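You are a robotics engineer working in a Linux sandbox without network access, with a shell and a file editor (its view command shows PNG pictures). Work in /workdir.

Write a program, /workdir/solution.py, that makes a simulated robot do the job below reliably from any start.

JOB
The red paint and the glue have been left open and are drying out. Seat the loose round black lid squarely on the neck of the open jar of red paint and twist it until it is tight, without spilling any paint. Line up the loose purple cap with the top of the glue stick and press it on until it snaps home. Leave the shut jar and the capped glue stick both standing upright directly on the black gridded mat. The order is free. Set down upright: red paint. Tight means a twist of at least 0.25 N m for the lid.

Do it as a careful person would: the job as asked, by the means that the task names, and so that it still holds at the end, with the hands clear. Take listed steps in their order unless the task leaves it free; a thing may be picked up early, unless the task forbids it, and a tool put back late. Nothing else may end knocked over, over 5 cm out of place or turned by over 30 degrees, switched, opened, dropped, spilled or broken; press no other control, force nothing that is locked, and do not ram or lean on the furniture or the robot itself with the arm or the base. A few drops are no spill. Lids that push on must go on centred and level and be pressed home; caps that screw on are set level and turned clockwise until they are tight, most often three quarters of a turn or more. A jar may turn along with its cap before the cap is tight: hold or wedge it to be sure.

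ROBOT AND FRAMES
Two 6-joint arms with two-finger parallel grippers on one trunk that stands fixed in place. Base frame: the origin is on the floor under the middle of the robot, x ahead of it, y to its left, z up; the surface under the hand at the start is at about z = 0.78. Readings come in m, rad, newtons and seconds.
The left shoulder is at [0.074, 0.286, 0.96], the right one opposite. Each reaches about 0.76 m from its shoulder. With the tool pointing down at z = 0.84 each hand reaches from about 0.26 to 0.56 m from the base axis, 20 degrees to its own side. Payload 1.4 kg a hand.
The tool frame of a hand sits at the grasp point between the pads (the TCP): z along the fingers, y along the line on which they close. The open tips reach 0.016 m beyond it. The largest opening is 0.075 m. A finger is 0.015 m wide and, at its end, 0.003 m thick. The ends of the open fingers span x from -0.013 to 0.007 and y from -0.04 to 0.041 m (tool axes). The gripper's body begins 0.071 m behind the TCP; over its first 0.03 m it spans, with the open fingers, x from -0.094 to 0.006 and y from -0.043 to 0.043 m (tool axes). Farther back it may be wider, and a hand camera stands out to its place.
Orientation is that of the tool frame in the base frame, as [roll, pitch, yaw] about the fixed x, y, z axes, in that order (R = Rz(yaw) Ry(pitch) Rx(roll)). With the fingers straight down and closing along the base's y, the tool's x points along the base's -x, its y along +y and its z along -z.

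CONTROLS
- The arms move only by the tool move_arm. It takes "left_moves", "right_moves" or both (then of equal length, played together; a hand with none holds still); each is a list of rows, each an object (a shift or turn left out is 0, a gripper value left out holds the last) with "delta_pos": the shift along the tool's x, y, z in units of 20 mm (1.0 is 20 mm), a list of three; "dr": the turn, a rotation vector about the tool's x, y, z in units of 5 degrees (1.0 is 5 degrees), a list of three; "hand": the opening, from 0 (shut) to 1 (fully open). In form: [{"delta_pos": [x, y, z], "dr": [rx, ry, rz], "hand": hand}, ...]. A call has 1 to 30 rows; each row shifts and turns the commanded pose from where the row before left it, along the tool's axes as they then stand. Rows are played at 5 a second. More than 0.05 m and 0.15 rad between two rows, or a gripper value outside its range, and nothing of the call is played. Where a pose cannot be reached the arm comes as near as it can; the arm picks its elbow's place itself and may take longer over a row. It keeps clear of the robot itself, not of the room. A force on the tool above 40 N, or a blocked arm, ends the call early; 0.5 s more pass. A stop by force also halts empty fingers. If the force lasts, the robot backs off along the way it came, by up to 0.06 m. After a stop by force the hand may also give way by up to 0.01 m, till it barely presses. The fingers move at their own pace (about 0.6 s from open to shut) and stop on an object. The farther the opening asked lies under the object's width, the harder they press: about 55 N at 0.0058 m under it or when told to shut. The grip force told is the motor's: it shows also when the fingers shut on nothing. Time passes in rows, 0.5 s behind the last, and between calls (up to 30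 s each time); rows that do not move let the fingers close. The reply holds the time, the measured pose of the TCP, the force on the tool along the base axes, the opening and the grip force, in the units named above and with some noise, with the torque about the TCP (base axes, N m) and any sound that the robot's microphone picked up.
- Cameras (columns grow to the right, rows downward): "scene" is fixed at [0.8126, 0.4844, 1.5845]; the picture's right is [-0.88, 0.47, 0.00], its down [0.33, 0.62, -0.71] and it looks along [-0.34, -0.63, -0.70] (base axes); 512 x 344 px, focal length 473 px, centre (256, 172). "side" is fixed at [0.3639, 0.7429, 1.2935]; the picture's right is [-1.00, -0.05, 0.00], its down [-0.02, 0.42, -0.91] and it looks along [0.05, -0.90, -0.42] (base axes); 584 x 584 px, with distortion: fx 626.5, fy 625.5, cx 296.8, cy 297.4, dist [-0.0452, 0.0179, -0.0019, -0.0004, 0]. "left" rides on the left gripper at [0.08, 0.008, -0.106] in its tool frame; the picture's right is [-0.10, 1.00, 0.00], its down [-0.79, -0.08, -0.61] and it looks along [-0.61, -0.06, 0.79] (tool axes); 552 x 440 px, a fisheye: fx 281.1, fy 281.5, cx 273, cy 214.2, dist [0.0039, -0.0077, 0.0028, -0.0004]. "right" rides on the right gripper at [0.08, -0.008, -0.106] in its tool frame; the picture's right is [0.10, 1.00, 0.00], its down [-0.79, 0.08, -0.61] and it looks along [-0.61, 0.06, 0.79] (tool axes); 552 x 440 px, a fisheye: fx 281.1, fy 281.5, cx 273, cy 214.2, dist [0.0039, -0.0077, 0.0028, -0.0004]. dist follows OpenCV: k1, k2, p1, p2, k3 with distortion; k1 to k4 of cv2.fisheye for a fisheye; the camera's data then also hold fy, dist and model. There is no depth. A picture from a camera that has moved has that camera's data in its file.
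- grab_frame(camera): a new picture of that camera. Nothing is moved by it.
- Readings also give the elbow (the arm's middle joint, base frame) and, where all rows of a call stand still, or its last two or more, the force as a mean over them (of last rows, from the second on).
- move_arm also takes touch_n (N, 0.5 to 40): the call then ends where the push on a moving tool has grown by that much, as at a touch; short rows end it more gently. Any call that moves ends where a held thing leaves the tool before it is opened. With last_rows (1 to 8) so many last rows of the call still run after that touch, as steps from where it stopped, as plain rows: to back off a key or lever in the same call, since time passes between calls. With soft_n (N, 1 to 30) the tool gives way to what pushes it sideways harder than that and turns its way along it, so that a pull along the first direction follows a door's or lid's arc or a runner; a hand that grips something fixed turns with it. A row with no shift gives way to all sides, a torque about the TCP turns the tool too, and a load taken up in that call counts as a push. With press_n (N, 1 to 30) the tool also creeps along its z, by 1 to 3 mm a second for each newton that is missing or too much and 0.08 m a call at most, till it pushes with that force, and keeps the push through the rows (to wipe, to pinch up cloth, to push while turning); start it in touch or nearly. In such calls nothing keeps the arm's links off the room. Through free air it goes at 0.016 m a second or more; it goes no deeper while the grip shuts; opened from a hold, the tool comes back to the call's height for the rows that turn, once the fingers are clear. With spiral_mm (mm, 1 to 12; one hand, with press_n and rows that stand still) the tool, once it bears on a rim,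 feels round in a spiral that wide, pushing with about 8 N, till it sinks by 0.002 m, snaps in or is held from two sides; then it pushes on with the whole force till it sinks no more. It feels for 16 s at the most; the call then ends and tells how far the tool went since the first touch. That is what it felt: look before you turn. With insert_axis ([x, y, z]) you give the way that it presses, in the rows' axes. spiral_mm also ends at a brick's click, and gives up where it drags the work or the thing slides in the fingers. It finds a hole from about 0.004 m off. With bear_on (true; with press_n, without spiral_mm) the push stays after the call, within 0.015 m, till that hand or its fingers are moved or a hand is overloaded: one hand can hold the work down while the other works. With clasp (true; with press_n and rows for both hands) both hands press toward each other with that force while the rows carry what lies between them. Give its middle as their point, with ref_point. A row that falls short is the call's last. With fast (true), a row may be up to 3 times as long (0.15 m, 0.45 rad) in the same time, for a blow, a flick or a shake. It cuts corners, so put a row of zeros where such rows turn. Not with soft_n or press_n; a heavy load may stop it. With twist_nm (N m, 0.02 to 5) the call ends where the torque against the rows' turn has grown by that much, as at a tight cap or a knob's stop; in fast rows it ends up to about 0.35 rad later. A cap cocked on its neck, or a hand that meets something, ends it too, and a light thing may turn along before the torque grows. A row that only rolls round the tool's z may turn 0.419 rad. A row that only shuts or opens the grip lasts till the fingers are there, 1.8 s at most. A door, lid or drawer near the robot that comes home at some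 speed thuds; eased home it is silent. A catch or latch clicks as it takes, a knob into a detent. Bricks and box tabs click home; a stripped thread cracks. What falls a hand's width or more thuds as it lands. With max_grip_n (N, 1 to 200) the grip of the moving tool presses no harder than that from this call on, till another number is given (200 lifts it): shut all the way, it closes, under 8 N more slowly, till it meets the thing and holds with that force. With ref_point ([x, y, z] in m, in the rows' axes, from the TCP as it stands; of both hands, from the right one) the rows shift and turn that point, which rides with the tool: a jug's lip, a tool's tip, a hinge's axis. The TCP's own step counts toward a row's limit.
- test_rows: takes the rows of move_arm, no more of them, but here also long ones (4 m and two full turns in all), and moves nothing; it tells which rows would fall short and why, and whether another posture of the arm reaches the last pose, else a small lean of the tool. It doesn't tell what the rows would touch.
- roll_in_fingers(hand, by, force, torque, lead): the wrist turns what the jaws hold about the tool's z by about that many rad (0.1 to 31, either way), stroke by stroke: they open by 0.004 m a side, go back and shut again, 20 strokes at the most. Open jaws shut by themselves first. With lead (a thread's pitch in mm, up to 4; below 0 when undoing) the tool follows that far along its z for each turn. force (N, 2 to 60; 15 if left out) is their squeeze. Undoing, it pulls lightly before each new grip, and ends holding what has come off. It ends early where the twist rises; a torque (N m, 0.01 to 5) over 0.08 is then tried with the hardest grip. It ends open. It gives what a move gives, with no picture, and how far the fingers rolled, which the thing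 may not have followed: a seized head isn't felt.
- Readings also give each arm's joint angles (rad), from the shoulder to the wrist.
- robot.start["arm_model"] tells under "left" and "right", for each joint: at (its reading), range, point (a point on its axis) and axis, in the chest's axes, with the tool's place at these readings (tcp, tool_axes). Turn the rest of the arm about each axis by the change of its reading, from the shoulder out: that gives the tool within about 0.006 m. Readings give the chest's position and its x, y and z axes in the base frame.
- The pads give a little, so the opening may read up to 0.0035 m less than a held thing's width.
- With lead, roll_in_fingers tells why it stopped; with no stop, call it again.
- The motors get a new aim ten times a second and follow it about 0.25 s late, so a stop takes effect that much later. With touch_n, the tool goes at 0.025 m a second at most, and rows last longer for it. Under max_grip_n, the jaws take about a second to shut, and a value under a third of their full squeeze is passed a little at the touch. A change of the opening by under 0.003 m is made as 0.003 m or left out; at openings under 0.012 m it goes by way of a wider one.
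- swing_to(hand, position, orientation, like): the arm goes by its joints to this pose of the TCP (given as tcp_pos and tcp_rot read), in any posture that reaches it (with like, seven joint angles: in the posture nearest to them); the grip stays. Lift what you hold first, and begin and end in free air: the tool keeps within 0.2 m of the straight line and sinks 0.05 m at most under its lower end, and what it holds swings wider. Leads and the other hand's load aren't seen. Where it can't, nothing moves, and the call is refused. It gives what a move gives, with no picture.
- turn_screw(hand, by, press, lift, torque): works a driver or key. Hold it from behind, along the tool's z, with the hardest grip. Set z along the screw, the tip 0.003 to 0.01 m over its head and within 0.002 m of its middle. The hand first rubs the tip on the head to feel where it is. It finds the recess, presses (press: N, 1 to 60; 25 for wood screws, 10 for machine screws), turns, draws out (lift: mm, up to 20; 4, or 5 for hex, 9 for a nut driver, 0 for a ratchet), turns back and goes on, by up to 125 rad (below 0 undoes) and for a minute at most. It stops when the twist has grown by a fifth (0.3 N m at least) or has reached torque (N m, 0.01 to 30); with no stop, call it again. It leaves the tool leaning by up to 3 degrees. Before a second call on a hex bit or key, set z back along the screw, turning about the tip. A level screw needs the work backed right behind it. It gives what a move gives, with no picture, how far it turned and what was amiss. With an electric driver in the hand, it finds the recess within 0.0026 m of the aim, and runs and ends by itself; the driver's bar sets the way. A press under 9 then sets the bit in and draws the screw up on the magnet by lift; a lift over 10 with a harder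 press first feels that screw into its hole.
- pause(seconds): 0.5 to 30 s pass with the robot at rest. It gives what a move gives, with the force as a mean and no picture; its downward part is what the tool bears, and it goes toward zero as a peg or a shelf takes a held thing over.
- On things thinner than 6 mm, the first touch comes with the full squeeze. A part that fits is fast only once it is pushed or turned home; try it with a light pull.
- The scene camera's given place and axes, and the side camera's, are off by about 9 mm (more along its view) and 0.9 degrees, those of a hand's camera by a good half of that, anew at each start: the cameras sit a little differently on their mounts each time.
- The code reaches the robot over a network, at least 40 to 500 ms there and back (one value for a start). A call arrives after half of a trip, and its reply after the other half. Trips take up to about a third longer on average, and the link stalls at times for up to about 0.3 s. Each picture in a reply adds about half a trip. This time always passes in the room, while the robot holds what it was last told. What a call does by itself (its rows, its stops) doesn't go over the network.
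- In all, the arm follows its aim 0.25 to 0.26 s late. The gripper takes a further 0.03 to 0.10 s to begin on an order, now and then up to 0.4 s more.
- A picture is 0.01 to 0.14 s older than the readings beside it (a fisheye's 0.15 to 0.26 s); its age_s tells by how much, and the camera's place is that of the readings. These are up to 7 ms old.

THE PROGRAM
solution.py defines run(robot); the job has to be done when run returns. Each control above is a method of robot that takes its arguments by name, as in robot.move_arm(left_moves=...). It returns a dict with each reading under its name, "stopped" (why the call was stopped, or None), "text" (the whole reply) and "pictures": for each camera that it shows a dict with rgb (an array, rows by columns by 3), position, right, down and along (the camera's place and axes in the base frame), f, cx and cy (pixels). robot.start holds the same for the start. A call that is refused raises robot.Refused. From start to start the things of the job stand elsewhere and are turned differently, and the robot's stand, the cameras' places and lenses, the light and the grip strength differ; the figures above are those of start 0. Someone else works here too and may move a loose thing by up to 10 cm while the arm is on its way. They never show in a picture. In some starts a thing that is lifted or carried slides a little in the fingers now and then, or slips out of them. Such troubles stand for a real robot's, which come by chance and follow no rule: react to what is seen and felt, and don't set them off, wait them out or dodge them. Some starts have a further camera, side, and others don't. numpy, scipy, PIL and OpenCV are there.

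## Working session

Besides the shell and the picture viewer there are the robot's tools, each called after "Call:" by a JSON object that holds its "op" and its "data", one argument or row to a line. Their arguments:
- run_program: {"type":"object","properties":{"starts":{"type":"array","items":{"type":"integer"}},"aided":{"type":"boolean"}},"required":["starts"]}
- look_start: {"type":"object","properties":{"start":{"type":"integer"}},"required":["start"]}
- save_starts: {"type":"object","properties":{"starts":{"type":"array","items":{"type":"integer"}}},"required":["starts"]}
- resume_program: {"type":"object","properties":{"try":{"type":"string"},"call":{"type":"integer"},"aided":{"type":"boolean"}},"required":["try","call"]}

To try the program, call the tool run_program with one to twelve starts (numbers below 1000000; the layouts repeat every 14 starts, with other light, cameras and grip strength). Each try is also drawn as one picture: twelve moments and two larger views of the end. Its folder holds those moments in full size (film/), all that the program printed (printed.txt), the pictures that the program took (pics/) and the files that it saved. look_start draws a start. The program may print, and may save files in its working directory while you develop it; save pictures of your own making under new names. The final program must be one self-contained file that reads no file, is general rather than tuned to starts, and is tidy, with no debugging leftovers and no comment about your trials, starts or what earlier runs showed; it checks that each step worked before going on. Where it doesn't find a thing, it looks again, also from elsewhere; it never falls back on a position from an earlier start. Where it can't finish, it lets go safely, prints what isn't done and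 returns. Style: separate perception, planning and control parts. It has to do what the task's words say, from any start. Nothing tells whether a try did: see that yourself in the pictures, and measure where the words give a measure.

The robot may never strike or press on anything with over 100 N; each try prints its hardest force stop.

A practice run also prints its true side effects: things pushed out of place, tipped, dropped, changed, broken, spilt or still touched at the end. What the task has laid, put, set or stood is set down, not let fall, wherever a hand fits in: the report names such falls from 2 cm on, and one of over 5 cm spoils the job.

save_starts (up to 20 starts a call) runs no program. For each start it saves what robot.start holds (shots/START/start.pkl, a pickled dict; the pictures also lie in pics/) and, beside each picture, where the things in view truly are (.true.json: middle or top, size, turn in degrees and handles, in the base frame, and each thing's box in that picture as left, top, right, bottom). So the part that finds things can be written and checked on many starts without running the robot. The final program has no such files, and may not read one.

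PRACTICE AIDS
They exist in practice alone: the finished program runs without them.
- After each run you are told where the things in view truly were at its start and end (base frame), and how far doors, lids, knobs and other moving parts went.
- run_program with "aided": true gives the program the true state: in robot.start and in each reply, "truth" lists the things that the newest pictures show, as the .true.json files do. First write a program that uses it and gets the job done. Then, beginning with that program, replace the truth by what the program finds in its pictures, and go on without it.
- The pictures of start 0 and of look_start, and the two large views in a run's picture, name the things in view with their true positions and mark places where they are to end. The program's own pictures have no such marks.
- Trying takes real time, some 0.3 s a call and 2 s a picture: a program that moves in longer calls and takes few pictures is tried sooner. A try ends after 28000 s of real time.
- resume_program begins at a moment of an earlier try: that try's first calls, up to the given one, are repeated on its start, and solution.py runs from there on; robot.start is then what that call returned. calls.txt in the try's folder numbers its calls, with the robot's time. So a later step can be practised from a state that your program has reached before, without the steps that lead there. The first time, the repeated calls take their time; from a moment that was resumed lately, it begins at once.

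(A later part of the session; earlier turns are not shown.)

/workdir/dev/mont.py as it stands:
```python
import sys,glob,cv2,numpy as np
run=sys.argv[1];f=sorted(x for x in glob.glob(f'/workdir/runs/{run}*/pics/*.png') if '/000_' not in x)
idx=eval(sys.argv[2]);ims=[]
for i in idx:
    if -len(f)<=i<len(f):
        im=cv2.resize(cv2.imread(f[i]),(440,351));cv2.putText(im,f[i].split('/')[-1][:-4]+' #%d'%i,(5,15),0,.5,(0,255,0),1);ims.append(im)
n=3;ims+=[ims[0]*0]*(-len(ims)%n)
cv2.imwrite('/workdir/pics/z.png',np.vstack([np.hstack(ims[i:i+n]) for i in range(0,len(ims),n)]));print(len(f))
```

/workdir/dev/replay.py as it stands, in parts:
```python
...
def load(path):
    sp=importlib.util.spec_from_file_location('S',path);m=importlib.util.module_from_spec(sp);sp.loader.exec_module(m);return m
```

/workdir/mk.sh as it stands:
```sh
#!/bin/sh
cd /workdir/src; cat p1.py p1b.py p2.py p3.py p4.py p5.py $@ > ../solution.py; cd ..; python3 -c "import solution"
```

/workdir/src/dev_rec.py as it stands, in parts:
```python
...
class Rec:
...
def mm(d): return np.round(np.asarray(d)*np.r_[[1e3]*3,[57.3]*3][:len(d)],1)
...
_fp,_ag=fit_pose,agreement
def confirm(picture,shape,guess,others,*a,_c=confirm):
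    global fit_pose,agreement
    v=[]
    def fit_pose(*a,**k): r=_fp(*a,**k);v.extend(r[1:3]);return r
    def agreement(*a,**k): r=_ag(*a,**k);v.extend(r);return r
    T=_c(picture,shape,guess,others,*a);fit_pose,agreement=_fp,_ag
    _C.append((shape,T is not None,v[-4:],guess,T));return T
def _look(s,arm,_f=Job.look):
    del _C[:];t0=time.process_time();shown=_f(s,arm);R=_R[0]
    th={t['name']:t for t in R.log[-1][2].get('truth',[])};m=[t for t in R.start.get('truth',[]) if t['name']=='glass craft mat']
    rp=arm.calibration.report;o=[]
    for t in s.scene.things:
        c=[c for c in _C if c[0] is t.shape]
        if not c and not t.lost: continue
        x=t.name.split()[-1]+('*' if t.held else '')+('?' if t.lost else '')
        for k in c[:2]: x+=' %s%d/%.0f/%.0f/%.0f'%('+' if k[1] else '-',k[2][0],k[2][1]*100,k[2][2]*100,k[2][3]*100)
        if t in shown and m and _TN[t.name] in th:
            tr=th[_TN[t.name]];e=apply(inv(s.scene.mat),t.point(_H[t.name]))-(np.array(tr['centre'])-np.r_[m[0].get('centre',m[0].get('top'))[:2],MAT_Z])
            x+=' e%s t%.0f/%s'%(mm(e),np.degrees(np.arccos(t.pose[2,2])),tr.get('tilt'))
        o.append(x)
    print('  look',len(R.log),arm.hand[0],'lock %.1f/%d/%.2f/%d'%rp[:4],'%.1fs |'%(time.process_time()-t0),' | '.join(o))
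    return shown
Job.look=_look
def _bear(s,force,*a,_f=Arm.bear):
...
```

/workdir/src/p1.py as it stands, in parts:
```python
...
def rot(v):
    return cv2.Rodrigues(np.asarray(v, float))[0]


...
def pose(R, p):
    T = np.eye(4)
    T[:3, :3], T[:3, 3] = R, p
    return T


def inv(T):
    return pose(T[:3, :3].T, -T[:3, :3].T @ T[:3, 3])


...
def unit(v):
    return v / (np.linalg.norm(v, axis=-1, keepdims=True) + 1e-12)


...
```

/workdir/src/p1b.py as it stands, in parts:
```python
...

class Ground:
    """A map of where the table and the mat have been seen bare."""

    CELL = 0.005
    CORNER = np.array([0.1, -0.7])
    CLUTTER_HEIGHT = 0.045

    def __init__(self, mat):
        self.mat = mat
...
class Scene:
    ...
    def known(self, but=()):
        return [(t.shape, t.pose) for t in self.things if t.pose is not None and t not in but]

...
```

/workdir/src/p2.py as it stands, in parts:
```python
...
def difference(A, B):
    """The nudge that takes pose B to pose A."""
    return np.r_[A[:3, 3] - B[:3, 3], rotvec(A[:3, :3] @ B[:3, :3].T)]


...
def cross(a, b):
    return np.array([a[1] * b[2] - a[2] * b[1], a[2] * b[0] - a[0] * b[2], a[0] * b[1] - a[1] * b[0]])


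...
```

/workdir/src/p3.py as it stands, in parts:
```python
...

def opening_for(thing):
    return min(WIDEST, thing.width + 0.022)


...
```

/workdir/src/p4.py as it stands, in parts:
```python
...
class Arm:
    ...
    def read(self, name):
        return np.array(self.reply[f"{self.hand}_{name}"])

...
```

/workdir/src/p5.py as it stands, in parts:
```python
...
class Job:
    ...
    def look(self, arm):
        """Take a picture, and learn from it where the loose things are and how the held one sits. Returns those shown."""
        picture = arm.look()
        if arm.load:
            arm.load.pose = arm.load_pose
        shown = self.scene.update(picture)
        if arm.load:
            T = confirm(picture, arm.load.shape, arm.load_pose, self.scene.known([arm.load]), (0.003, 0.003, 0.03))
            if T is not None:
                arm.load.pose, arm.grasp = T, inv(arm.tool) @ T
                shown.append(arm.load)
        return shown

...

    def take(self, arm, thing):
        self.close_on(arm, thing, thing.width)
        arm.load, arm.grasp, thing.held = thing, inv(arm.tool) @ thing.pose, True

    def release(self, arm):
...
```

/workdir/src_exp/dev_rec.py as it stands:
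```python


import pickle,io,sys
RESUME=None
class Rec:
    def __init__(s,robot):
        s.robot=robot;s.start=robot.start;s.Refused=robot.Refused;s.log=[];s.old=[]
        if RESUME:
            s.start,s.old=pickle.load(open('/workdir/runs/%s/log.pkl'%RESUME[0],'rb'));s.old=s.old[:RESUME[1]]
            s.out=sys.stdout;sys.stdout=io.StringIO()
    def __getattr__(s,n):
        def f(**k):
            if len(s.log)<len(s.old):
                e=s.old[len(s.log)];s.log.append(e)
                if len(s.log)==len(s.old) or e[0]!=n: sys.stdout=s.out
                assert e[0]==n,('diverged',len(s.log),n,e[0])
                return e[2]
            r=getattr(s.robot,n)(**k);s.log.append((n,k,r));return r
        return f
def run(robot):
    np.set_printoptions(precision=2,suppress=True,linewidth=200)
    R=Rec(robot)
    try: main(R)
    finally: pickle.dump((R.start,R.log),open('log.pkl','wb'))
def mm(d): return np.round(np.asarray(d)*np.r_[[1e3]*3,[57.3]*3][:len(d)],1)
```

Call:
{"op": "run_program", "data": {
  "starts": [1,4],
  "aided": true
}}

```text
start 1: the program ran to its end; ended at 348 s after 187 calls; force stops 0; side effects: none; picture: runs/017_start1/film.png
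truly, at the start (base frame, m): brick red paint jar middle [0.403, -0.006, 0.809], turned 116.0 degrees; glass craft mat top [0.645, -0.05, 0.786], turned -90.0 degrees; glue stick middle [0.426, -0.149, 0.82], turned -133.0 degrees; glue stick cap middle [0.38, -0.2, 0.793], turned -90.0 degrees; lid middle [0.38, 0.15, 0.786], turned -90.0 degrees; brown crayon twist knob middle [0.497, -0.194, 0.794], turned to 1260.0 degrees (shut 0.0, open 1260.0); brown crayon middle [0.529, -0.154, 0.794], turned -129.0 degrees; brown crayon stick middle [0.563, -0.112, 0.794], slid to 0.028 (shut 0.0, open 0.028); wet paste panel middle [0.52, -0.375, 0.782], turned -96.0 degrees; brown crayon cap middle [0.63, -0.24, 0.806], turned -90.0 degrees; glazed brick panel middle [0.525, 0.28, 0.782], turned -85.0 degrees; glass craft mat middle [0.645, -0.05, 0.783], turned -90.0 degrees; ruined brick wall panel middle [0.663, -0.095, 0.79], turned -104.0 degrees
truly, at the end (base frame, m): brick red paint jar middle [0.537, -0.043, 0.815], turned 52.0 degrees; glass craft mat top [0.645, -0.05, 0.786], turned -90.0 degrees; glue stick middle [0.522, -0.254, 0.826], turned -148.0 degrees; glue stick cap middle [0.522, -0.254, 0.862], turned -133.0 degrees; brown crayon twist knob middle [0.497, -0.194, 0.794], turned to 1260.0 degrees (shut 0.0, open 1260.0); lid middle [0.537, -0.043, 0.841], turned -40.0 degrees; brown crayon middle [0.529, -0.154, 0.794], turned -129.0 degrees; blank grey board middle [0.515, 0.43, 0.781], turned -93.0 degrees; brown crayon stick middle [0.563, -0.112, 0.794], slid to 0.028 (shut 0.0, open 0.028); paste spreader middle [0.525, 0.55, 0.784], turned -12.0 degrees; glazed brick panel middle [0.525, 0.28, 0.782], turned -85.0 degrees; blank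 grey board middle [0.605, 0.435, 0.781], turned -86.0 degrees; wet paste panel middle [0.52, -0.375, 0.782], turned -96.0 degrees; brown crayon cap middle [0.63, -0.24, 0.806], turned -90.0 degrees; backing board middle [0.62, 0.295, 0.781], turned -94.0 degrees; ruined brick wall panel middle [0.663, -0.095, 0.79], turned -104.0 degrees
truly, parts that move: brown crayon twist knob turns from 0 (shut) to 1260 (open) degrees: 1260 at the start, 1260 to 1260 on the way, 1260 at the end; brown crayon stick slides from 0 (shut) to 28 (open) mm: 28 at the start, 28 to 28 on the way, 28 at the end; white crayon twist knob turns from 0 (shut) to 1260 (open) degrees: 630 at the start, 630 to 630 on the way, 630 at the end
04 0.05 0.05]
  look 129 l lock 2.0/374/0.53/1 0.1s | jar +110/80/69/46 e[-0.3  2.1  0.7] t1/0 | stick -0/0/0/0 | lid* +36/58/86/95 e[-0.3  1.9  0.1] t0/0
> 129 release left
  settle 0 [0.4 0.9 0.9] -> [ 0.4  0.9  0.9  0.1 -0.1  0.3]
> 131 take left lid
  bear 133 28.0 z 44.2 [-1.4  0.3 24.8] [-0.15 -0.23  0.02]
  bear 135 0 z 48.9 [0.4 0.5 2. ] [ 0.02  0.06 -0.02]
  look 136 l lock 2.0/364/0.52/1 0.2s | jar +112/82/86/46 e[0.5 1.8 0.7] t1/0 | stick -0/0/0/0 | lid* +32/55/84/94 e[0.5 1.6 0.7] t1/1
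> 136 release left
  look 139 l lock 2.0/484/0.62/1 0.1s | jar +154/87/90/100 e[1.  1.6 0.3] t0/0 | stick -24/75/59/35
> 139 tighten
> 139 find paint jar
> 139 reach left paint jar 0.024 1.047 -0.646 0.075
  look 142 l lock 2.4/405/0.64/1 0.1s | jar +107/80/93/100 e[ 0.6  0.5 -0.1] t0/0 | stick +30/68/67/42 e[ 0.3 -0.2  0.1] t0/0
  look 144 l lock 2.2/256/0.71/1 0.1s | jar +90/93/97/100 e[ 0.5  0.3 -0.1] t0/0 | stick -11/61/91/11
  settle 2 [-3.8 -2.9 -2. ] -> [-0.9 -0.1  1.5 -0.1 -0.2 -0.2]
> 147 reach right paint jar 0.058 1.361 1.065 0.067
  look 149 r lock 2.3/236/0.57/1 0.1s | jar +117/40/85/100 e[-1.   1.6 -1.1] t1/0 | stick -0/0/0/0
  look 151 r lock 2.2/130/0.55/1 0.1s | jar +153/39/82/100 e[-1.3  2.7 -0.8] t1/0 | stick -0/0/0/0
  settle 2 [-0.5  1.8 -2.7] -> [-0.2  0.4 -0.8  0.1  0.3 -0.1]
  = 162 twist 0.513 0.0s
  look 169 l lock 2.1/340/0.65/1 0.1s | jar +112/94/95/100 e[-0.3  0.7 -0.2] t0/0 | stick +25/66/67/33 e[ 0.3 -0.5 -0.1] t0/0
> 169 find paint jar
> 169 move paint jar ((1.109 [ 0.55 -0.07  0.79]) (1.264 [0.55 0.11 0.79]) (1.272 [ 0.55 -0.03  0.79]) (1.283 [0.55 0.07 0.79]) (1.355 [0.55 0.03 0.79]) (1.658 [0.58 0.09 0.79]))
  = 169 transfer (right 0.454 0.632 [ 0.55 -0.07  0.79] 0.439) 0.1s
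> 170 reach right paint jar 0.058 0.632 0.454 0.067
  look 172 r lock 2.1/597/0.64/1 0.1s | jar +133/69/90/100 e[-1.6 -0.2  0.9] t0/0 | stick -0/0/0/0
  look 174 r lock 2.0/397/0.56/1 0.1s | jar +144/62/90/100 e[-1.7 -0.1  0.8] t1/0 | stick -0/0/0/0
  settle 2 [ 1.3  0.4 -2.8] -> [-0.6 -0.3 -0.6 -0.2  0.2  0.1]
> 176 take right paint jar
  look 179 r lock 2.0/422/0.56/1 0.1s | jar* +120/69/88/87 e[-1.6 -0.2  1. ] t2/2 | stick -0/0/0/0
> 179 bring right [ 0.55 -0.07  0.8 ] 0.439 0.454
> 180 set_down right [ 0.55 -0.07  0.79] 0.439 0.454
  look 181 r lock 2.0/671/0.67/1 0.1s | jar* +104/60/89/87 e[-1.2 -0.9  1.1] t0/1 | stick -0/0/0/0
> 183 release right
  look 186 r lock 1.9/765/0.70/1 0.1s | jar +108/53/90/100 e[-1.9 -0.5  1.8] t1/0 | stick -0/0/0/0
END 187

start 4: the program ran to its end; ended at 301 s after 168 calls; force stops 0; side effects: paint red is still touched; picture: runs/017_start4/film.png
truly, at the start (base frame, m): brick red paint jar middle [0.471, -0.02, 0.809], turned -17.0 degrees; glass craft mat top [0.695, -0.05, 0.786], turned -90.0 degrees; glue stick middle [0.382, 0.002, 0.82], turned 47.0 degrees; glue stick cap middle [0.43, -0.2, 0.793], turned -90.0 degrees; lid middle [0.43, 0.15, 0.786], turned -90.0 degrees; brown crayon twist knob middle [0.547, -0.194, 0.794], turned to 1260.0 degrees (shut 0.0, open 1260.0); brown crayon middle [0.579, -0.154, 0.794], turned -129.0 degrees; brown crayon stick middle [0.613, -0.112, 0.794], slid to 0.028 (shut 0.0, open 0.028); wet paste panel middle [0.57, -0.375, 0.782], turned -96.0 degrees; glazed brick panel middle [0.575, 0.28, 0.782], turned -85.0 degrees
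truly, at the end (base frame, m): brick red paint jar middle [0.472, -0.038, 0.809], turned -75.0 degrees; glass craft mat top [0.695, -0.05, 0.786], turned -90.0 degrees; glue stick middle [0.566, 0.139, 0.826], turned 73.0 degrees; lid middle [0.472, -0.038, 0.835], turned -12.0 degrees; brown crayon middle [0.579, -0.154, 0.794], turned -129.0 degrees; brown crayon stick middle [0.613, -0.112, 0.794], slid to 0.028 (shut 0.0, open 0.028); brown crayon twist knob middle [0.547, -0.194, 0.794], turned to 1260.0 degrees (shut 0.0, open 1260.0); glue stick cap middle [0.566, 0.139, 0.862], turned -35.0 degrees; glass craft mat middle [0.695, -0.05, 0.783], turned -90.0 degrees; ruined brick wall panel middle [0.713, -0.095, 0.79], turned -104.0 degrees; brown crayon cap middle [0.68, -0.24, 0.806], turned -90.0 degrees; glazed brick panel middle [0.575, 0.28, 0.782], turned -85.0 degrees; wet paste panel middle [0.57, -0.375, 0.782], turned -96.0 degrees; practice brick panel middle [0.828, -0.03, 0.788], turned -93.0 degrees; weathered brick panel middle [0.815, 0.11, 0.788], turned -86.0 degrees; powdered panel middle [0.75, -0.38, 0.782], turned -82.0 degrees
truly, parts that move: brown crayon twist knob turns from 0 (shut) to 1260 (open) degrees: 1260 at the start, 1260 to 1260 on the way, 1260 at the end; brown crayon stick slides from 0 (shut) to 28 (open) mm: 28 at the start, 28 to 28 on the way, 28 at the end; white crayon twist knob turns from 0 (shut) to 1260 (open) degrees: 630 at the start, 630 to 630 on the way, 630 at the end; black crayon twist knob turns from 0 (shut) to 1260 (open) degrees: 630 at the start, 630 to 630 on the way, 630 at the end
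0.07 -0.01]
  bear 133 0 z 51.3 [-0.9  2.   3.8] [-0.01  0.06 -0.06]
  look 134 l lock 2.0/396/0.52/1 0.2s | jar +120/64/89/62 e[0.3 2.3 1. ] t2/2 | stick -0/0/0/0 | lid* -21/27/69/94
> 134 release left
  settle 1 [-0.9  1.1 -2.2] -> [ 0.2 -0.2 -0.4 -0.2 -0.  -0. ]
> 137 take left lid
  bear 139 28.0 z 42.3 [ 1.   0.4 25.4] [-0.01 -0.16  0.  ]
  bear 141 0 z 50.3 [ 8.  -3.7  4.8] [ 0.06  0.18 -0.05]
  look 142 l lock 1.9/383/0.50/1 0.2s | jar +108/67/89/59 e[-0.   1.6  0.1] t2/2 | stick -0/0/0/0 | lid* -13/20/65/93
> 142 release left
  settle 0 [-0.3  0.2 -1.4] -> [-0.3  0.2 -1.4  0.1  0.   0.1]
> 144 take left lid
  bear 146 28.0 z 41.1 [ 0.3  0.7 25. ] [ 0.06 -0.06 -0.05]
  bear 148 0 z 49.7 [ 1.4 -0.8  3.6] [0.06 0.06 0.  ]
  look 149 l lock 1.9/352/0.48/1 0.2s | jar +103/67/77/59 e[ 0.6  1.2 -0.7] t3/2 | stick -0/0/0/0 | lid* -10/17/64/94
> 149 release left
  look 152 l lock 1.9/508/0.58/1 0.1s | jar +138/70/81/100 e[-0.2  1.7  0.3] t1/0 | stick -0/0/0/0
> 152 tighten
> 152 find paint jar
> 154 reach right paint jar 0.024 -1.396 -0.646 0.075
  look 157 r lock 3.8/575/0.78/1 0.1s | jar +110/100/97/100 e[-0.3 -0.4  0.9] t0/0 | stick +54/90/96/48 e[0.7 0.1 0.2] t0/0
  look 159 r lock 2.4/368/0.76/1 0.1s | jar +78/99/98/98 e[ 0.1 -0.4  0.7] t0/0 | stick -34/87/94/19
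  settle 3 [-1.1  3.7 -3.3] -> [ 0.8  0.4  1.   0.  -0.4  0.1]
> 163 reach left paint jar 0.058 -1.082 1.065 0.067
  look 166 l lock 2.1/76/0.15/0 0.1s | jar +112/39/76/100 e[ 3.3 -2.8 -6.2] t1/0 | stick -0/0/0/0
  look 168 l lock 2.2/42/0.16/0 0.4s | jar? -74/18/70/100 -41/19/86/100 | stick -0/0/0/0
Traceback (most recent call last):
  File "solution.py", line 1530, in run
    try: _f(R)
         ~~^^^
  File "solution.py", line 1452, in run
    Job(robot, mat).run()
    ~~~~~~~~~~~~~~~~~~~^^
  File "solution.py", line 1444, in run
    self.tighten()
    ~~~~~~~~~~~~^^
  File "solution.py", line 1490, in g
    t=time.process_time();r=f(s,*a,**k)
                            ~^^^^^^^^^^
  File "solution.py", line 1404, in tighten
    self.reach(turner, jar, jar.grip_height, azimuth + TURN_SWEEP, TURN_TILT, opening_for(jar))
    ~~~~~~~~~~^^^^^^^^^^^^^^^^^^^^^^^^^^^^^^^^^^^^^^^^^^^^^^^^^^^^^^^^^^^^^^^^^^^^^^^^^^^^^^^^^
  File "solution.py", line 1490, in g
    t=time.process_time();r=f(s,*a,**k)
                            ~^^^^^^^^^^
  File "solution.py", line 1250, in reach
    raise Setback(f"the {thing.name} is not where it was")
<run_path>.Setback: the paint jar is not where it was

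END 168
```

```bash
cd /workdir; cut -c1-230 runs/017_start4/printed.txt | head -130; python3 dev/mont.py 017_start4 "range(-12,0)"
```

```text
> 0 calibrate
  look 3 l lock 48.5/792/0.74/1 0.5s | jar +143/76/87/100 e[ 0.5  1.  -0.6] t1/0 | stick? | lid? -11/19/84/100 -13/27/67/100 | cap?
  look 5 l lock 3.8/788/0.68/1 0.3s | jar +44/60/90/46 e[ 1.4  0.1 -1.9] t0/0 | stick? | lid? -12/24/53/100 -16/22/90/100 | cap?
  look 7 l lock 3.1/437/0.67/1 0.4s | jar +43/61/81/32 e[ 0.4 -0.  -1.2] t0/0 | stick? -15/16/61/100 -7/8/56/100 | lid +39/75/98/87 e[0.7 0.1 1. ] t0/0 | cap? -13/28/52/100 -21/66/53/100
  look 9 l lock 3.2/409/0.72/1 0.3s | jar +61/46/81/100 e[ 1.8 -0.8 -3.8] t0/0 | stick +69/74/70/100 e[ 0.8 -0.  -1.2] t0/0 | lid +67/100/97/100 e[0.9 0.1 0. ] t0/0 | cap?
  look 12 r lock 47.2/882/0.75/1 0.3s | jar +69/77/77/53 e[ 0.  -0.4 -0.3] t0/0 | stick -0/0/0/0 | lid -0/0/0/0 | cap?
  look 14 r lock 3.7/821/0.75/1 0.2s | jar +110/81/90/68 e[-0.8 -0.6  0.9] t0/0 | stick -0/0/0/0 | lid -0/0/0/0 | cap?
  look 16 r lock 2.9/263/0.65/1 0.3s | jar +65/69/73/85 e[-0.4  1.6 -1.1] t0/0 | stick +85/93/93/100 e[-0.8  1.1  1.5] t0/0 | lid +48/100/95/100 e[-1.1  0.3  2.6] t0/0 | cap +59/98/91/100 e[-0.3 -0.6  1.7] t0/0
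  look 18 r lock 3.6/197/0.45/1 0.2s | jar +38/54/73/63 e[-9.9 -2.   0.1] t0/0 | stick +85/97/90/100 e[-9.2 -0.8 -0.7] t0/0 | lid +46/100/96/100 e[-11.2  -0.4   1.2] t0/0 | cap +47/100/89/100 e[-8.2 -1.3 -1. ] t0/0
> 18 cap_glue
> 18 mate cap glue stick 0.062
> 18 find glue stick cap
  = 18 transfer (right 0.244 0.265 [0.37 0.   0.84] 0.766) 0.0s
> 18 reach right cap 0.017 0.265 0.244 0.045
  look 20 r lock 3.3/73/0.29/0 0.2s | jar +108/67/78/100 e[-5.3 -0.2 -3.9] t0/0 | stick +104/95/94/100 e[-5.5 -0.7 -2.3] t0/0 | lid +22/100/89/33 e[-6.7 -4.2 -0.3] t0/0 | cap +65/92/94/100 e[-5.2 -0.4 -3.7] t0/0
  look 22 r lock 3.8/28/0.27/0 0.2s | jar +93/56/76/100 e[-3.6  2.2 -3.5] t1/0 | stick +66/99/93/56 e[-5.1  0.4 -1.4] t0/0 | lid +24/100/91/41 e[-6.8 -5.  -0. ] t0/0 | cap +70/76/95/100 e[-4.7  0.4 -2.5] t0/0
  settle 1 [ 0.4  0.5 -2.8] -> [ 0.4  0.3 -0.6 -0.  -0.   0. ]
> 23 take right cap
  look 26 r lock 3.6/72/0.40/0 0.2s | jar +109/64/77/100 e[-5.3 -0.1 -2.5] t0/0 | stick +84/97/93/77 e[-5.   0.5 -1.6] t0/0 | lid +23/100/92/40 e[-6.6 -4.2  0.6] t0/0 | cap* +27/100/98/40 e[-4.7 -0.2 -2.2] t0/0
> 26 bring right [0.38 0.   0.87] 0.766 0.244
  look 29 r lock 2.6/491/0.58/1 0.2s | jar +137/77/77/100 e[-1.8 -1.4  1.1] t0/0 | stick +111/88/93/95 e[-1.2 -1.2  1.5] t0/0 | lid +32/100/96/44 e[-1.6  0.2  1.4] t0/0 | cap* +27/100/98/39 e[-1.3 -1.9  1.7] t0/1
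  settle 7 [ 0.4  0.5 -0.8] -> [-0.   0.2  2.8  0.2 -0.2  0. ]
  look 38 r lock 2.3/459/0.59/1 0.2s | jar +140/77/74/100 e[-1.9 -1.3  1.7] t1/0 | stick +98/84/93/80 e[-0.6 -1.   1.4] t0/0 | lid +28/100/96/36 e[-0.9  0.9  0.8] t0/0 | cap* +24/96/99/38 e[-1.  -2.   1.6] t0/1
  settle 0 [ 0.  -0.2  0.7] -> [ 0.  -0.2  0.7  0.   0.1 -0.1]
  look 41 r lock 2.2/410/0.55/1 0.2s | jar +144/77/72/100 e[-1.3 -1.   0.8] t1/0 | stick +100/92/94/67 e[-0.5 -0.8  0.7] t0/0 | lid +29/100/96/32 e[-0.7  1.3  0.3] t0/0 | cap* -9/100/99/39
  bear 42 8 z 64.7 [1.4 2.3 6.1] [ 0.11 -0.04 -0.03]
   !! 43 move_arm None ['heard: snap']
  bear 43 13 z 63.1 [-1.6 -0.5 11.3] [ 0.16 -0.17 -0.06]
  bear 44 16 z 62.8 [ 1.2  0.8 14.2] [ 0.22 -0.14  0.01]
  bear 45 0 z 64.1 [-3.1 -2.  -0.8] [ 0.06 -0.06 -0.04]
> 45 release right
  look 48 r lock 2.1/491/0.61/1 0.1s | jar +122/72/71/100 e[-1.9 -1.   1.6] t0/0 | stick +111/89/95/100 e[-0.9 -0.8  0.8] t0/0 | lid -0/0/0/0
> 48 find glue stick
> 48 move glue stick ((1.524 [0.57 0.14 0.79]) (1.551 [0.57 0.1  0.79]) (1.632 [0.57 0.06 0.79]) (1.634 [ 0.57 -0.06  0.79]) (1.669 [ 0.57 -0.24  0.79]) (1.773 [0.57 0.02 0.79]))
  = 48 transfer (left 0.454 -0.751 [0.57 0.14 0.79] -0.304) 0.1s
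> 49 reach left glue stick 0.048 -0.751 0.454 0.045
  look 52 l lock 3.5/445/0.57/1 0.2s | jar +71/73/80/55 e[ 1.3  0.1 -1.4] t1/0 | stick +115/76/80/100 e[ 0.5 -0.2 -0.7] t0/0 | lid +57/100/98/68 e[0.4 0.  0.4] t0/0
  look 54 l lock 2.5/304/0.52/1 0.2s | jar -27/66/98/18 | stick +122/63/76/100 e[ 2.2 -1.7 -2.1] t0/0 | lid +46/100/98/32 e[ 0.8 -0.7  0.1] t0/0
  settle 6 [ 2.3  0.2 -5. ] -> [-0.8 -0.4  1.3 -0.1  0.2  0.2]
> 60 take left glue stick
  look 63 l lock 2.2/363/0.54/1 0.2s | jar +77/79/85/60 e[ 4.6 -1.6 -3.3] t0/0 | stick* +64/74/88/49 e[ 4.5 -4.4 -5.7] t3/1 | lid +50/100/97/40 e[ 0.8 -0.3  0.3] t0/0
> 63 bring left [0.57 0.14 0.8 ] -0.304 0.454
> 64 set_down left [0.57 0.14 0.79] -0.304 0.454
  look 65 l lock 2.2/474/0.55/1 0.1s | jar +67/64/95/64 e[ 1.4 -2.7 -3. ] t1/0 | stick* +47/55/98/49 e[ 6.7 -2.7 -6. ] t1/3 | lid -0/0/0/0
> 67 release left
  look 70 l lock 2.1/475/0.53/1 0.1s | jar +91/58/90/97 e[ 0.5  1.3 -0.7] t0/0 | stick +123/77/96/100 e[ 0.5 -0.2  0.2] t0/0 | lid -0/0/0/0
> 70 seat_lid
> 70 mate lid paint jar 0.052 0.663
> 70 find paint jar lid
  = 70 transfer (left 0.454 -0.387 [ 0.47 -0.02  0.83] -0.658) 0.0s
> 70 reach left lid 0.011 -0.387 0.454 0.067
  look 72 l lock 2.3/140/0.41/1 0.2s | jar +35/51/79/46 e[ 1.6 -1.9 -1.1] t0/0 | stick +36/71/95/61 e[ 2.4 -1.2 -0.4] t0/0 | lid +113/98/97/100 e[ 1.3 -0.5 -0.5] t0/0
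  look 74 l lock 2.3/37/0.15/0 0.1s | jar -12/16/85/42 | stick +62/71/91/72 e[ 3.1 -4.1 -4.1] t1/0 | lid +131/95/98/100 e[ 0.6 -1.6 -3.9] t0/0
  settle 4 [ 0.3 -1.5 -5.1] -> [-0.5  0.8 -0.   0.2  0.3  0.1]
> 78 take left lid
  look 81 l lock 2.2/87/0.32/0 0.1s | jar +66/41/85/100 e[ 1.6 -4.8 -5.8] t0/0 | stick -24/71/84/4 | lid* +75/75/98/94 e[ 0.4 -0.9 -3.9] t0/0
> 81 bring left [ 0.47 -0.02  0.85] 0.006 0.454
  look 83 l lock 2.2/481/0.51/1 0.2s | jar +169/79/77/88 e[-0.7  0.4 -0.1] t1/0 | stick +86/78/94/100 e[ 1.7  0.8 -0.3] t0/0 | lid* +25/25/98/93 e[-1.4 -0.1  1.4] t3/1
  settle 1 [-1.3  0.7 -3.1] -> [-0.2  0.1 -0.2 -0.2  0.1 -0. ]
  look 86 l lock 2.1/484/0.55/1 0.2s | jar +167/80/81/76 e[-0.3  0.5 -0.5] t1/0 | stick +93/84/95/100 e[ 0.  -0.4  0.8] t0/0 | lid* +43/43/97/94 e[-1.8  1.2  0.1] t1/2
  settle 2 [-0.3  0.4 -1.7] -> [ 0.1  0.2 -0.3 -0.2 -0.  -0.1]
  look 91 l lock 2.0/455/0.54/1 0.2s | jar +156/78/81/67 e[-0.2  0.9  0. ] t1/2 | stick +99/88/96/100 e[0.9 0.3 0.2] t0/0 | lid* +50/53/96/92 e[-2.2  0.3  2.9] t3/2
  look 93 l lock 2.0/505/0.56/1 0.2s | jar +161/78/82/78 e[-0.5  0.2  0.1] t1/0 | stick +96/85/95/100 e[-0.2 -0.4  0.9] t0/0 | lid* -21/21/97/93
  settle 2 [-0.5  1.4 -2.3] -> [ 0.  -0.1  0.6 -0.1  0.1 -0.1]
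  look 98 l lock 2.0/485/0.57/1 0.2s | jar +171/82/80/69 e[ 0.   0.9 -0.7] t1/2 | stick +87/77/94/100 e[ 1.7  0.8 -0.2] t0/0 | lid* +46/48/96/92 e[-4.7  1.2  5.8] t3/3
  look 100 l lock 1.9/488/0.56/1 0.2s | jar +160/80/84/76 e[-1.   0.3 -0. ] t1/0 | stick +92/82/95/100 e[ 2.5  1.4 -0.6] t0/0 | lid* -19/19/96/92
  settle 7 [ 0.1  1.5 -2.8] -> [-0.2 -0.3 -0.4 -0.1  0.2 -0.1]
  look 110 l lock 1.9/480/0.57/1 0.2s | jar +156/79/86/69 e[-0.5  0.1 -0.2] t1/0 | stick +89/77/95/100 e[ 2.   1.  -0.4] t0/0 | lid* +37/39/95/92 e[-2.4  1.   3.5] t1/5
  look 112 l lock 1.9/510/0.59/1 0.2s | jar +172/82/74/82 e[-0.6  0.1 -0.1] t1/0 | stick +96/86/94/100 e[ 1.5  0.7 -0.1] t0/0 | lid* -20/20/97/92
  settle 7 [-0.8  0.4  1.1] -> [ 0.3 -0.2  0.9 -0.   0.  -0.1]
  look 122 l lock 1.9/472/0.58/1 0.2s | jar +139/72/83/62 e[-0.8  1.   0.2] t2/4 | stick +91/79/94/100 e[1.2 0.6 0.1] t0/0 | lid* +39/44/96/92 e[-1.6  0.7  2.6] t0/4
  bear 123 28.0 z 47.0 [-2.2  2.5 25.3] [ 0.04 -0.41 -0.01]
  bear 125 0 z 53.9 [-0.8  1.3  2.5] [-0.06  0.02 -0.02]
  look 126 l lock 2.0/405/0.53/1 0.2s | jar +141/76/93/60 e[-0.5  1.5  0.6] t1/2 | stick -0/0/0/0 | lid* +36/44/68/93 e[0.2 1.3 0.3] t2/2
> 126 release left
  settle 1 [-0.4  1.  -1.3] -> [-0.3  0.2 -0.7 -0.1 -0.1 -0.2]
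> 129 take left lid
  bear 131 28.0 z 44.1 [ 1.9  0.5 25.3] [ 0.09 -0.07 -0.01]
  bear 133 0 z 51.3 [-0.9  2.   3.8] [-0.01  0.06 -0.06]
  look 134 l lock 2.0/396/0.52/1 0.2s | jar +120/64/89/62 e[0.3 2.3 1. ] t2/2 | stick -0/0/0/0 | lid* -21/27/69/94
> 134 release left
  settle 1 [-0.9  1.1 -2.2] -> [ 0.2 -0.2 -0.4 -0.2 -0.  -0. ]
> 137 take left lid
  bear 139 28.0 z 42.3 [ 1.   0.4 25.4] [-0.01 -0.16  0.  ]
  bear 141 0 z 50.3 [ 8.  -3.7  4.8] [ 0.06  0.18 -0.05]
  look 142 l lock 1.9/383/0.50/1 0.2s | jar +108/67/89/59 e[-0.   1.6  0.1] t2/2 | stick -0/0/0/0 | lid* -13/20/65/93
> 142 release left
  settle 0 [-0.3  0.2 -1.4] -> [-0.3  0.2 -1.4  0.1  0.   0.1]
> 144 take left lid
  bear 146 28.0 z 41.1 [ 0.3  0.7 25. ] [ 0.06 -0.06 -0.05]
  bear 148 0 z 49.7 [ 1.4 -0.8  3.6] [0.06 0.06 0.  ]
  look 149 l lock 1.9/352/0.48/1 0.2s | jar +103/67/77/59 e[ 0.6  1.2 -0.7] t3/2 | stick -0/0/0/0 | lid* -10/17/64/94
> 149 release left
  look 152 l lock 1.9/508/0.58/1 0.1s | jar +138/70/81/100 e[-0.2  1.7  0.3] t1/0 | stick -0/0/0/0
> 152 tighten
> 152 find paint jar
> 154 reach right paint jar 0.024 -1.396 -0.646 0.075
  look 157 r lock 3.8/575/0.78/1 0.1s | jar +110/100/97/100 e[-0.3 -0.4  0.9] t0/0 | stick +54/90/96/48 e[0.7 0.1 0.2] t0/0
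  look 159 r lock 2.4/368/0.76/1 0.1s | jar +78/99/98/98 e[ 0.1 -0.4  0.7] t0/0 | stick -34/87/94/19
  settle 3 [-1.1  3.7 -3.3] -> [ 0.8  0.4  1.   0.  -0.4  0.1]
> 163 reach left paint jar 0.058 -1.082 1.065 0.067
  look 166 l lock 2.1/76/0.15/0 0.1s | jar +112/39/76/100 e[ 3.3 -2.8 -6.2] t1/0 | stick -0/0/0/0
  look 168 l lock 2.2/42/0.16/0 0.4s | jar? -74/18/70/100 -41/19/86/100 | stick -0/0/0/0
Traceback (most recent call last):
  File "solution.py", line 1530, in run
    try: _f(R)
         ~~^^^
  File "solution.py", line 1452, in run
    Job(robot, mat).run()
    ~~~~~~~~~~~~~~~~~~~^^
  File "solution.py", line 1444, in run
    self.tighten()
    ~~~~~~~~~~~~^^
  File "solution.py", line 1490, in g
    t=time.process_time();r=f(s,*a,**k)
                            ~^^^^^^^^^^
  File "solution.py", line 1404, in tighten
    self.reach(turner, jar, jar.grip_height, azimuth + TURN_SWEEP, TURN_TILT, opening_for(jar))
    ~~~~~~~~~~^^^^^^^^^^^^^^^^^^^^^^^^^^^^^^^^^^^^^^^^^^^^^^^^^^^^^^^^^^^^^^^^^^^^^^^^^^^^^^^^^
  File "solution.py", line 1490, in g
    t=time.process_time();r=f(s,*a,**k)
                            ~^^^^^^^^^^
  File "solution.py", line 1250, in reach
    raise Setback(f"the {thing.name} is not where it was")
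<run_path>.Setback: the paint jar is not where it was

END 168
41
```

View /workdir/pics/z.png

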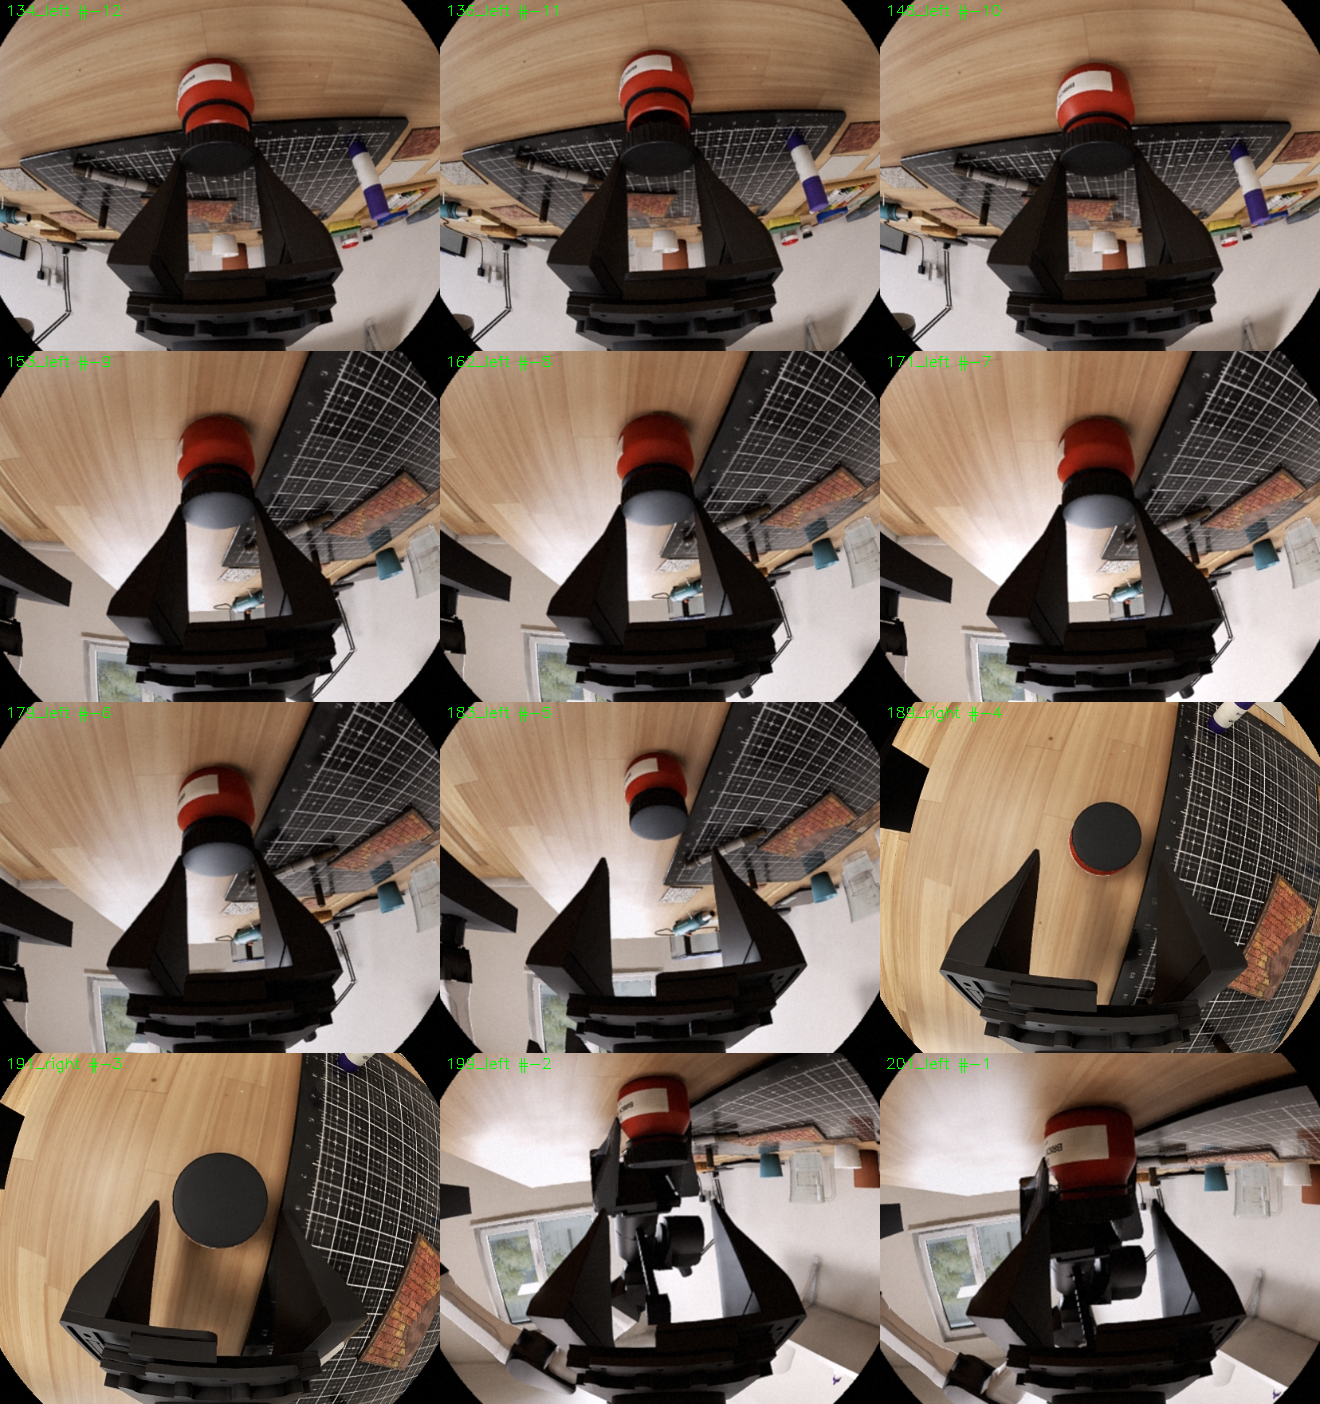

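```bash
cd /workdir; python3 - <<'E'
p=open('src/p1b.py').read()
a=p.index("def confirm");b=p.index("class Ground")
p=p[:a]+'''def confirm(picture, shape, guess, others):
    """The pose of a standing thing if the picture shows it near the guess, else None."""
    spread = (0.01, 0.002, 0.01) if picture.locked else (0.01, 0.006, 0.025)
    T, hits, share = fit_pose(picture, shape, guess, spread, (14, 9, 5, 3, 2, 1.5), others)
    colour, in_view = agreement(picture, shape, T, others)
    least_share = 0.55 if len(set(shape.colour)) == 1 else 0.3 if hits < 60 else 0.15
    return T if hits >= 18 and share > least_share and colour > 0.62 and in_view > 0.3 else None


def slipped_to(picture, shape, T, others):
    """A held thing's new pose if the picture clearly shows it elsewhere than at T, else None."""
    stayed = fit_pose(picture, shape, T, (0.0004, 0.0004, 0.005), (2, 1.5), others)
    moved = fit_pose(picture, shape, T, (0.005, 0.005, 0.12), (14, 9, 5, 3, 2, 1.5), others)
    return moved[0] if moved[1] > 1.5 * stayed[1] + 10 else None


'''+p[b:]
open('src/p1b.py','w').write(p)
p=open('src/p5.py').read()
a=p.index("        if arm.load:\n            T = confirm");b=p.index("        return shown\n")
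p=p[:a]+'''        if arm.load:
            T = slipped_to(picture, arm.load.shape, arm.load_pose, self.scene.known([arm.load]))
            if T is not None:
                arm.load.pose, arm.grasp = T, inv(arm.tool) @ T
'''+p[b:]
p=p.replace('''        arm.load, arm.grasp, thing.held = thing, inv(arm.tool) @ thing.pose, True
''','''        picture = arm.look()
        thing.pose = fit_pose(picture, thing.shape, arm.tool @ between_pads(grasp), (0.0007, 0.0007, 0.005), (3, 2, 1.5),
                              self.scene.known([thing]))[0]
        arm.load, arm.grasp, thing.held = thing, inv(arm.tool) @ thing.pose, True
''').replace('''    def take(self, arm, thing):
''','''    def take(self, arm, thing):
        grasp = inv(arm.tool) @ thing.pose
''')
open('src/p5.py','w').write(p)
p=open('src/p3.py').read()
p=p.replace('''def opening_for''','''def between_pads(grasp):
    """A round thing's pose in the tool frame once the closing pads have centred it and set it parallel to themselves."""
    axis = grasp[:3, 2]
    return pose(rot(cross(axis, unit(axis * [1, 0, 1]))) @ grasp[:3, :3], grasp[:3, 3] * [1, 0, 1])


def opening_for''')
open('src/p3.py','w').write(p)
p=open('src/dev_rec.py').read()
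p=p.replace("        if not c and not t.lost: continue","        if not c and not t.lost and not t.held: continue")
p=p.replace("        if t in shown and m and","        if t.held: x+=' '+_S[0]\n        if (t in shown or t.held) and m and")
p=p.replace("def _look(","""_S=['']
def slipped_to(*a,_f=slipped_to):
    global fit_pose
    v=[]
    def fit_pose(*a,**k): r=_fp(*a,**k);v.append(r);return r
    T=_f(*a);fit_pose=_fp;_S[0]='%d>%d%s'%(v[0][1],v[1][1],'' if T is None else ' SLIP %s'%mm(difference(T,a[2])));return T
def _look(""")
p=p.replace("        for k in c[:2]: x+=","        for k in c[:2]:\n            if k[2][3]>.1: x+=")
open('src/dev_rec.py','w').write(p)
E
./mk.sh dev_rec.py
```

```text
(no output)
```

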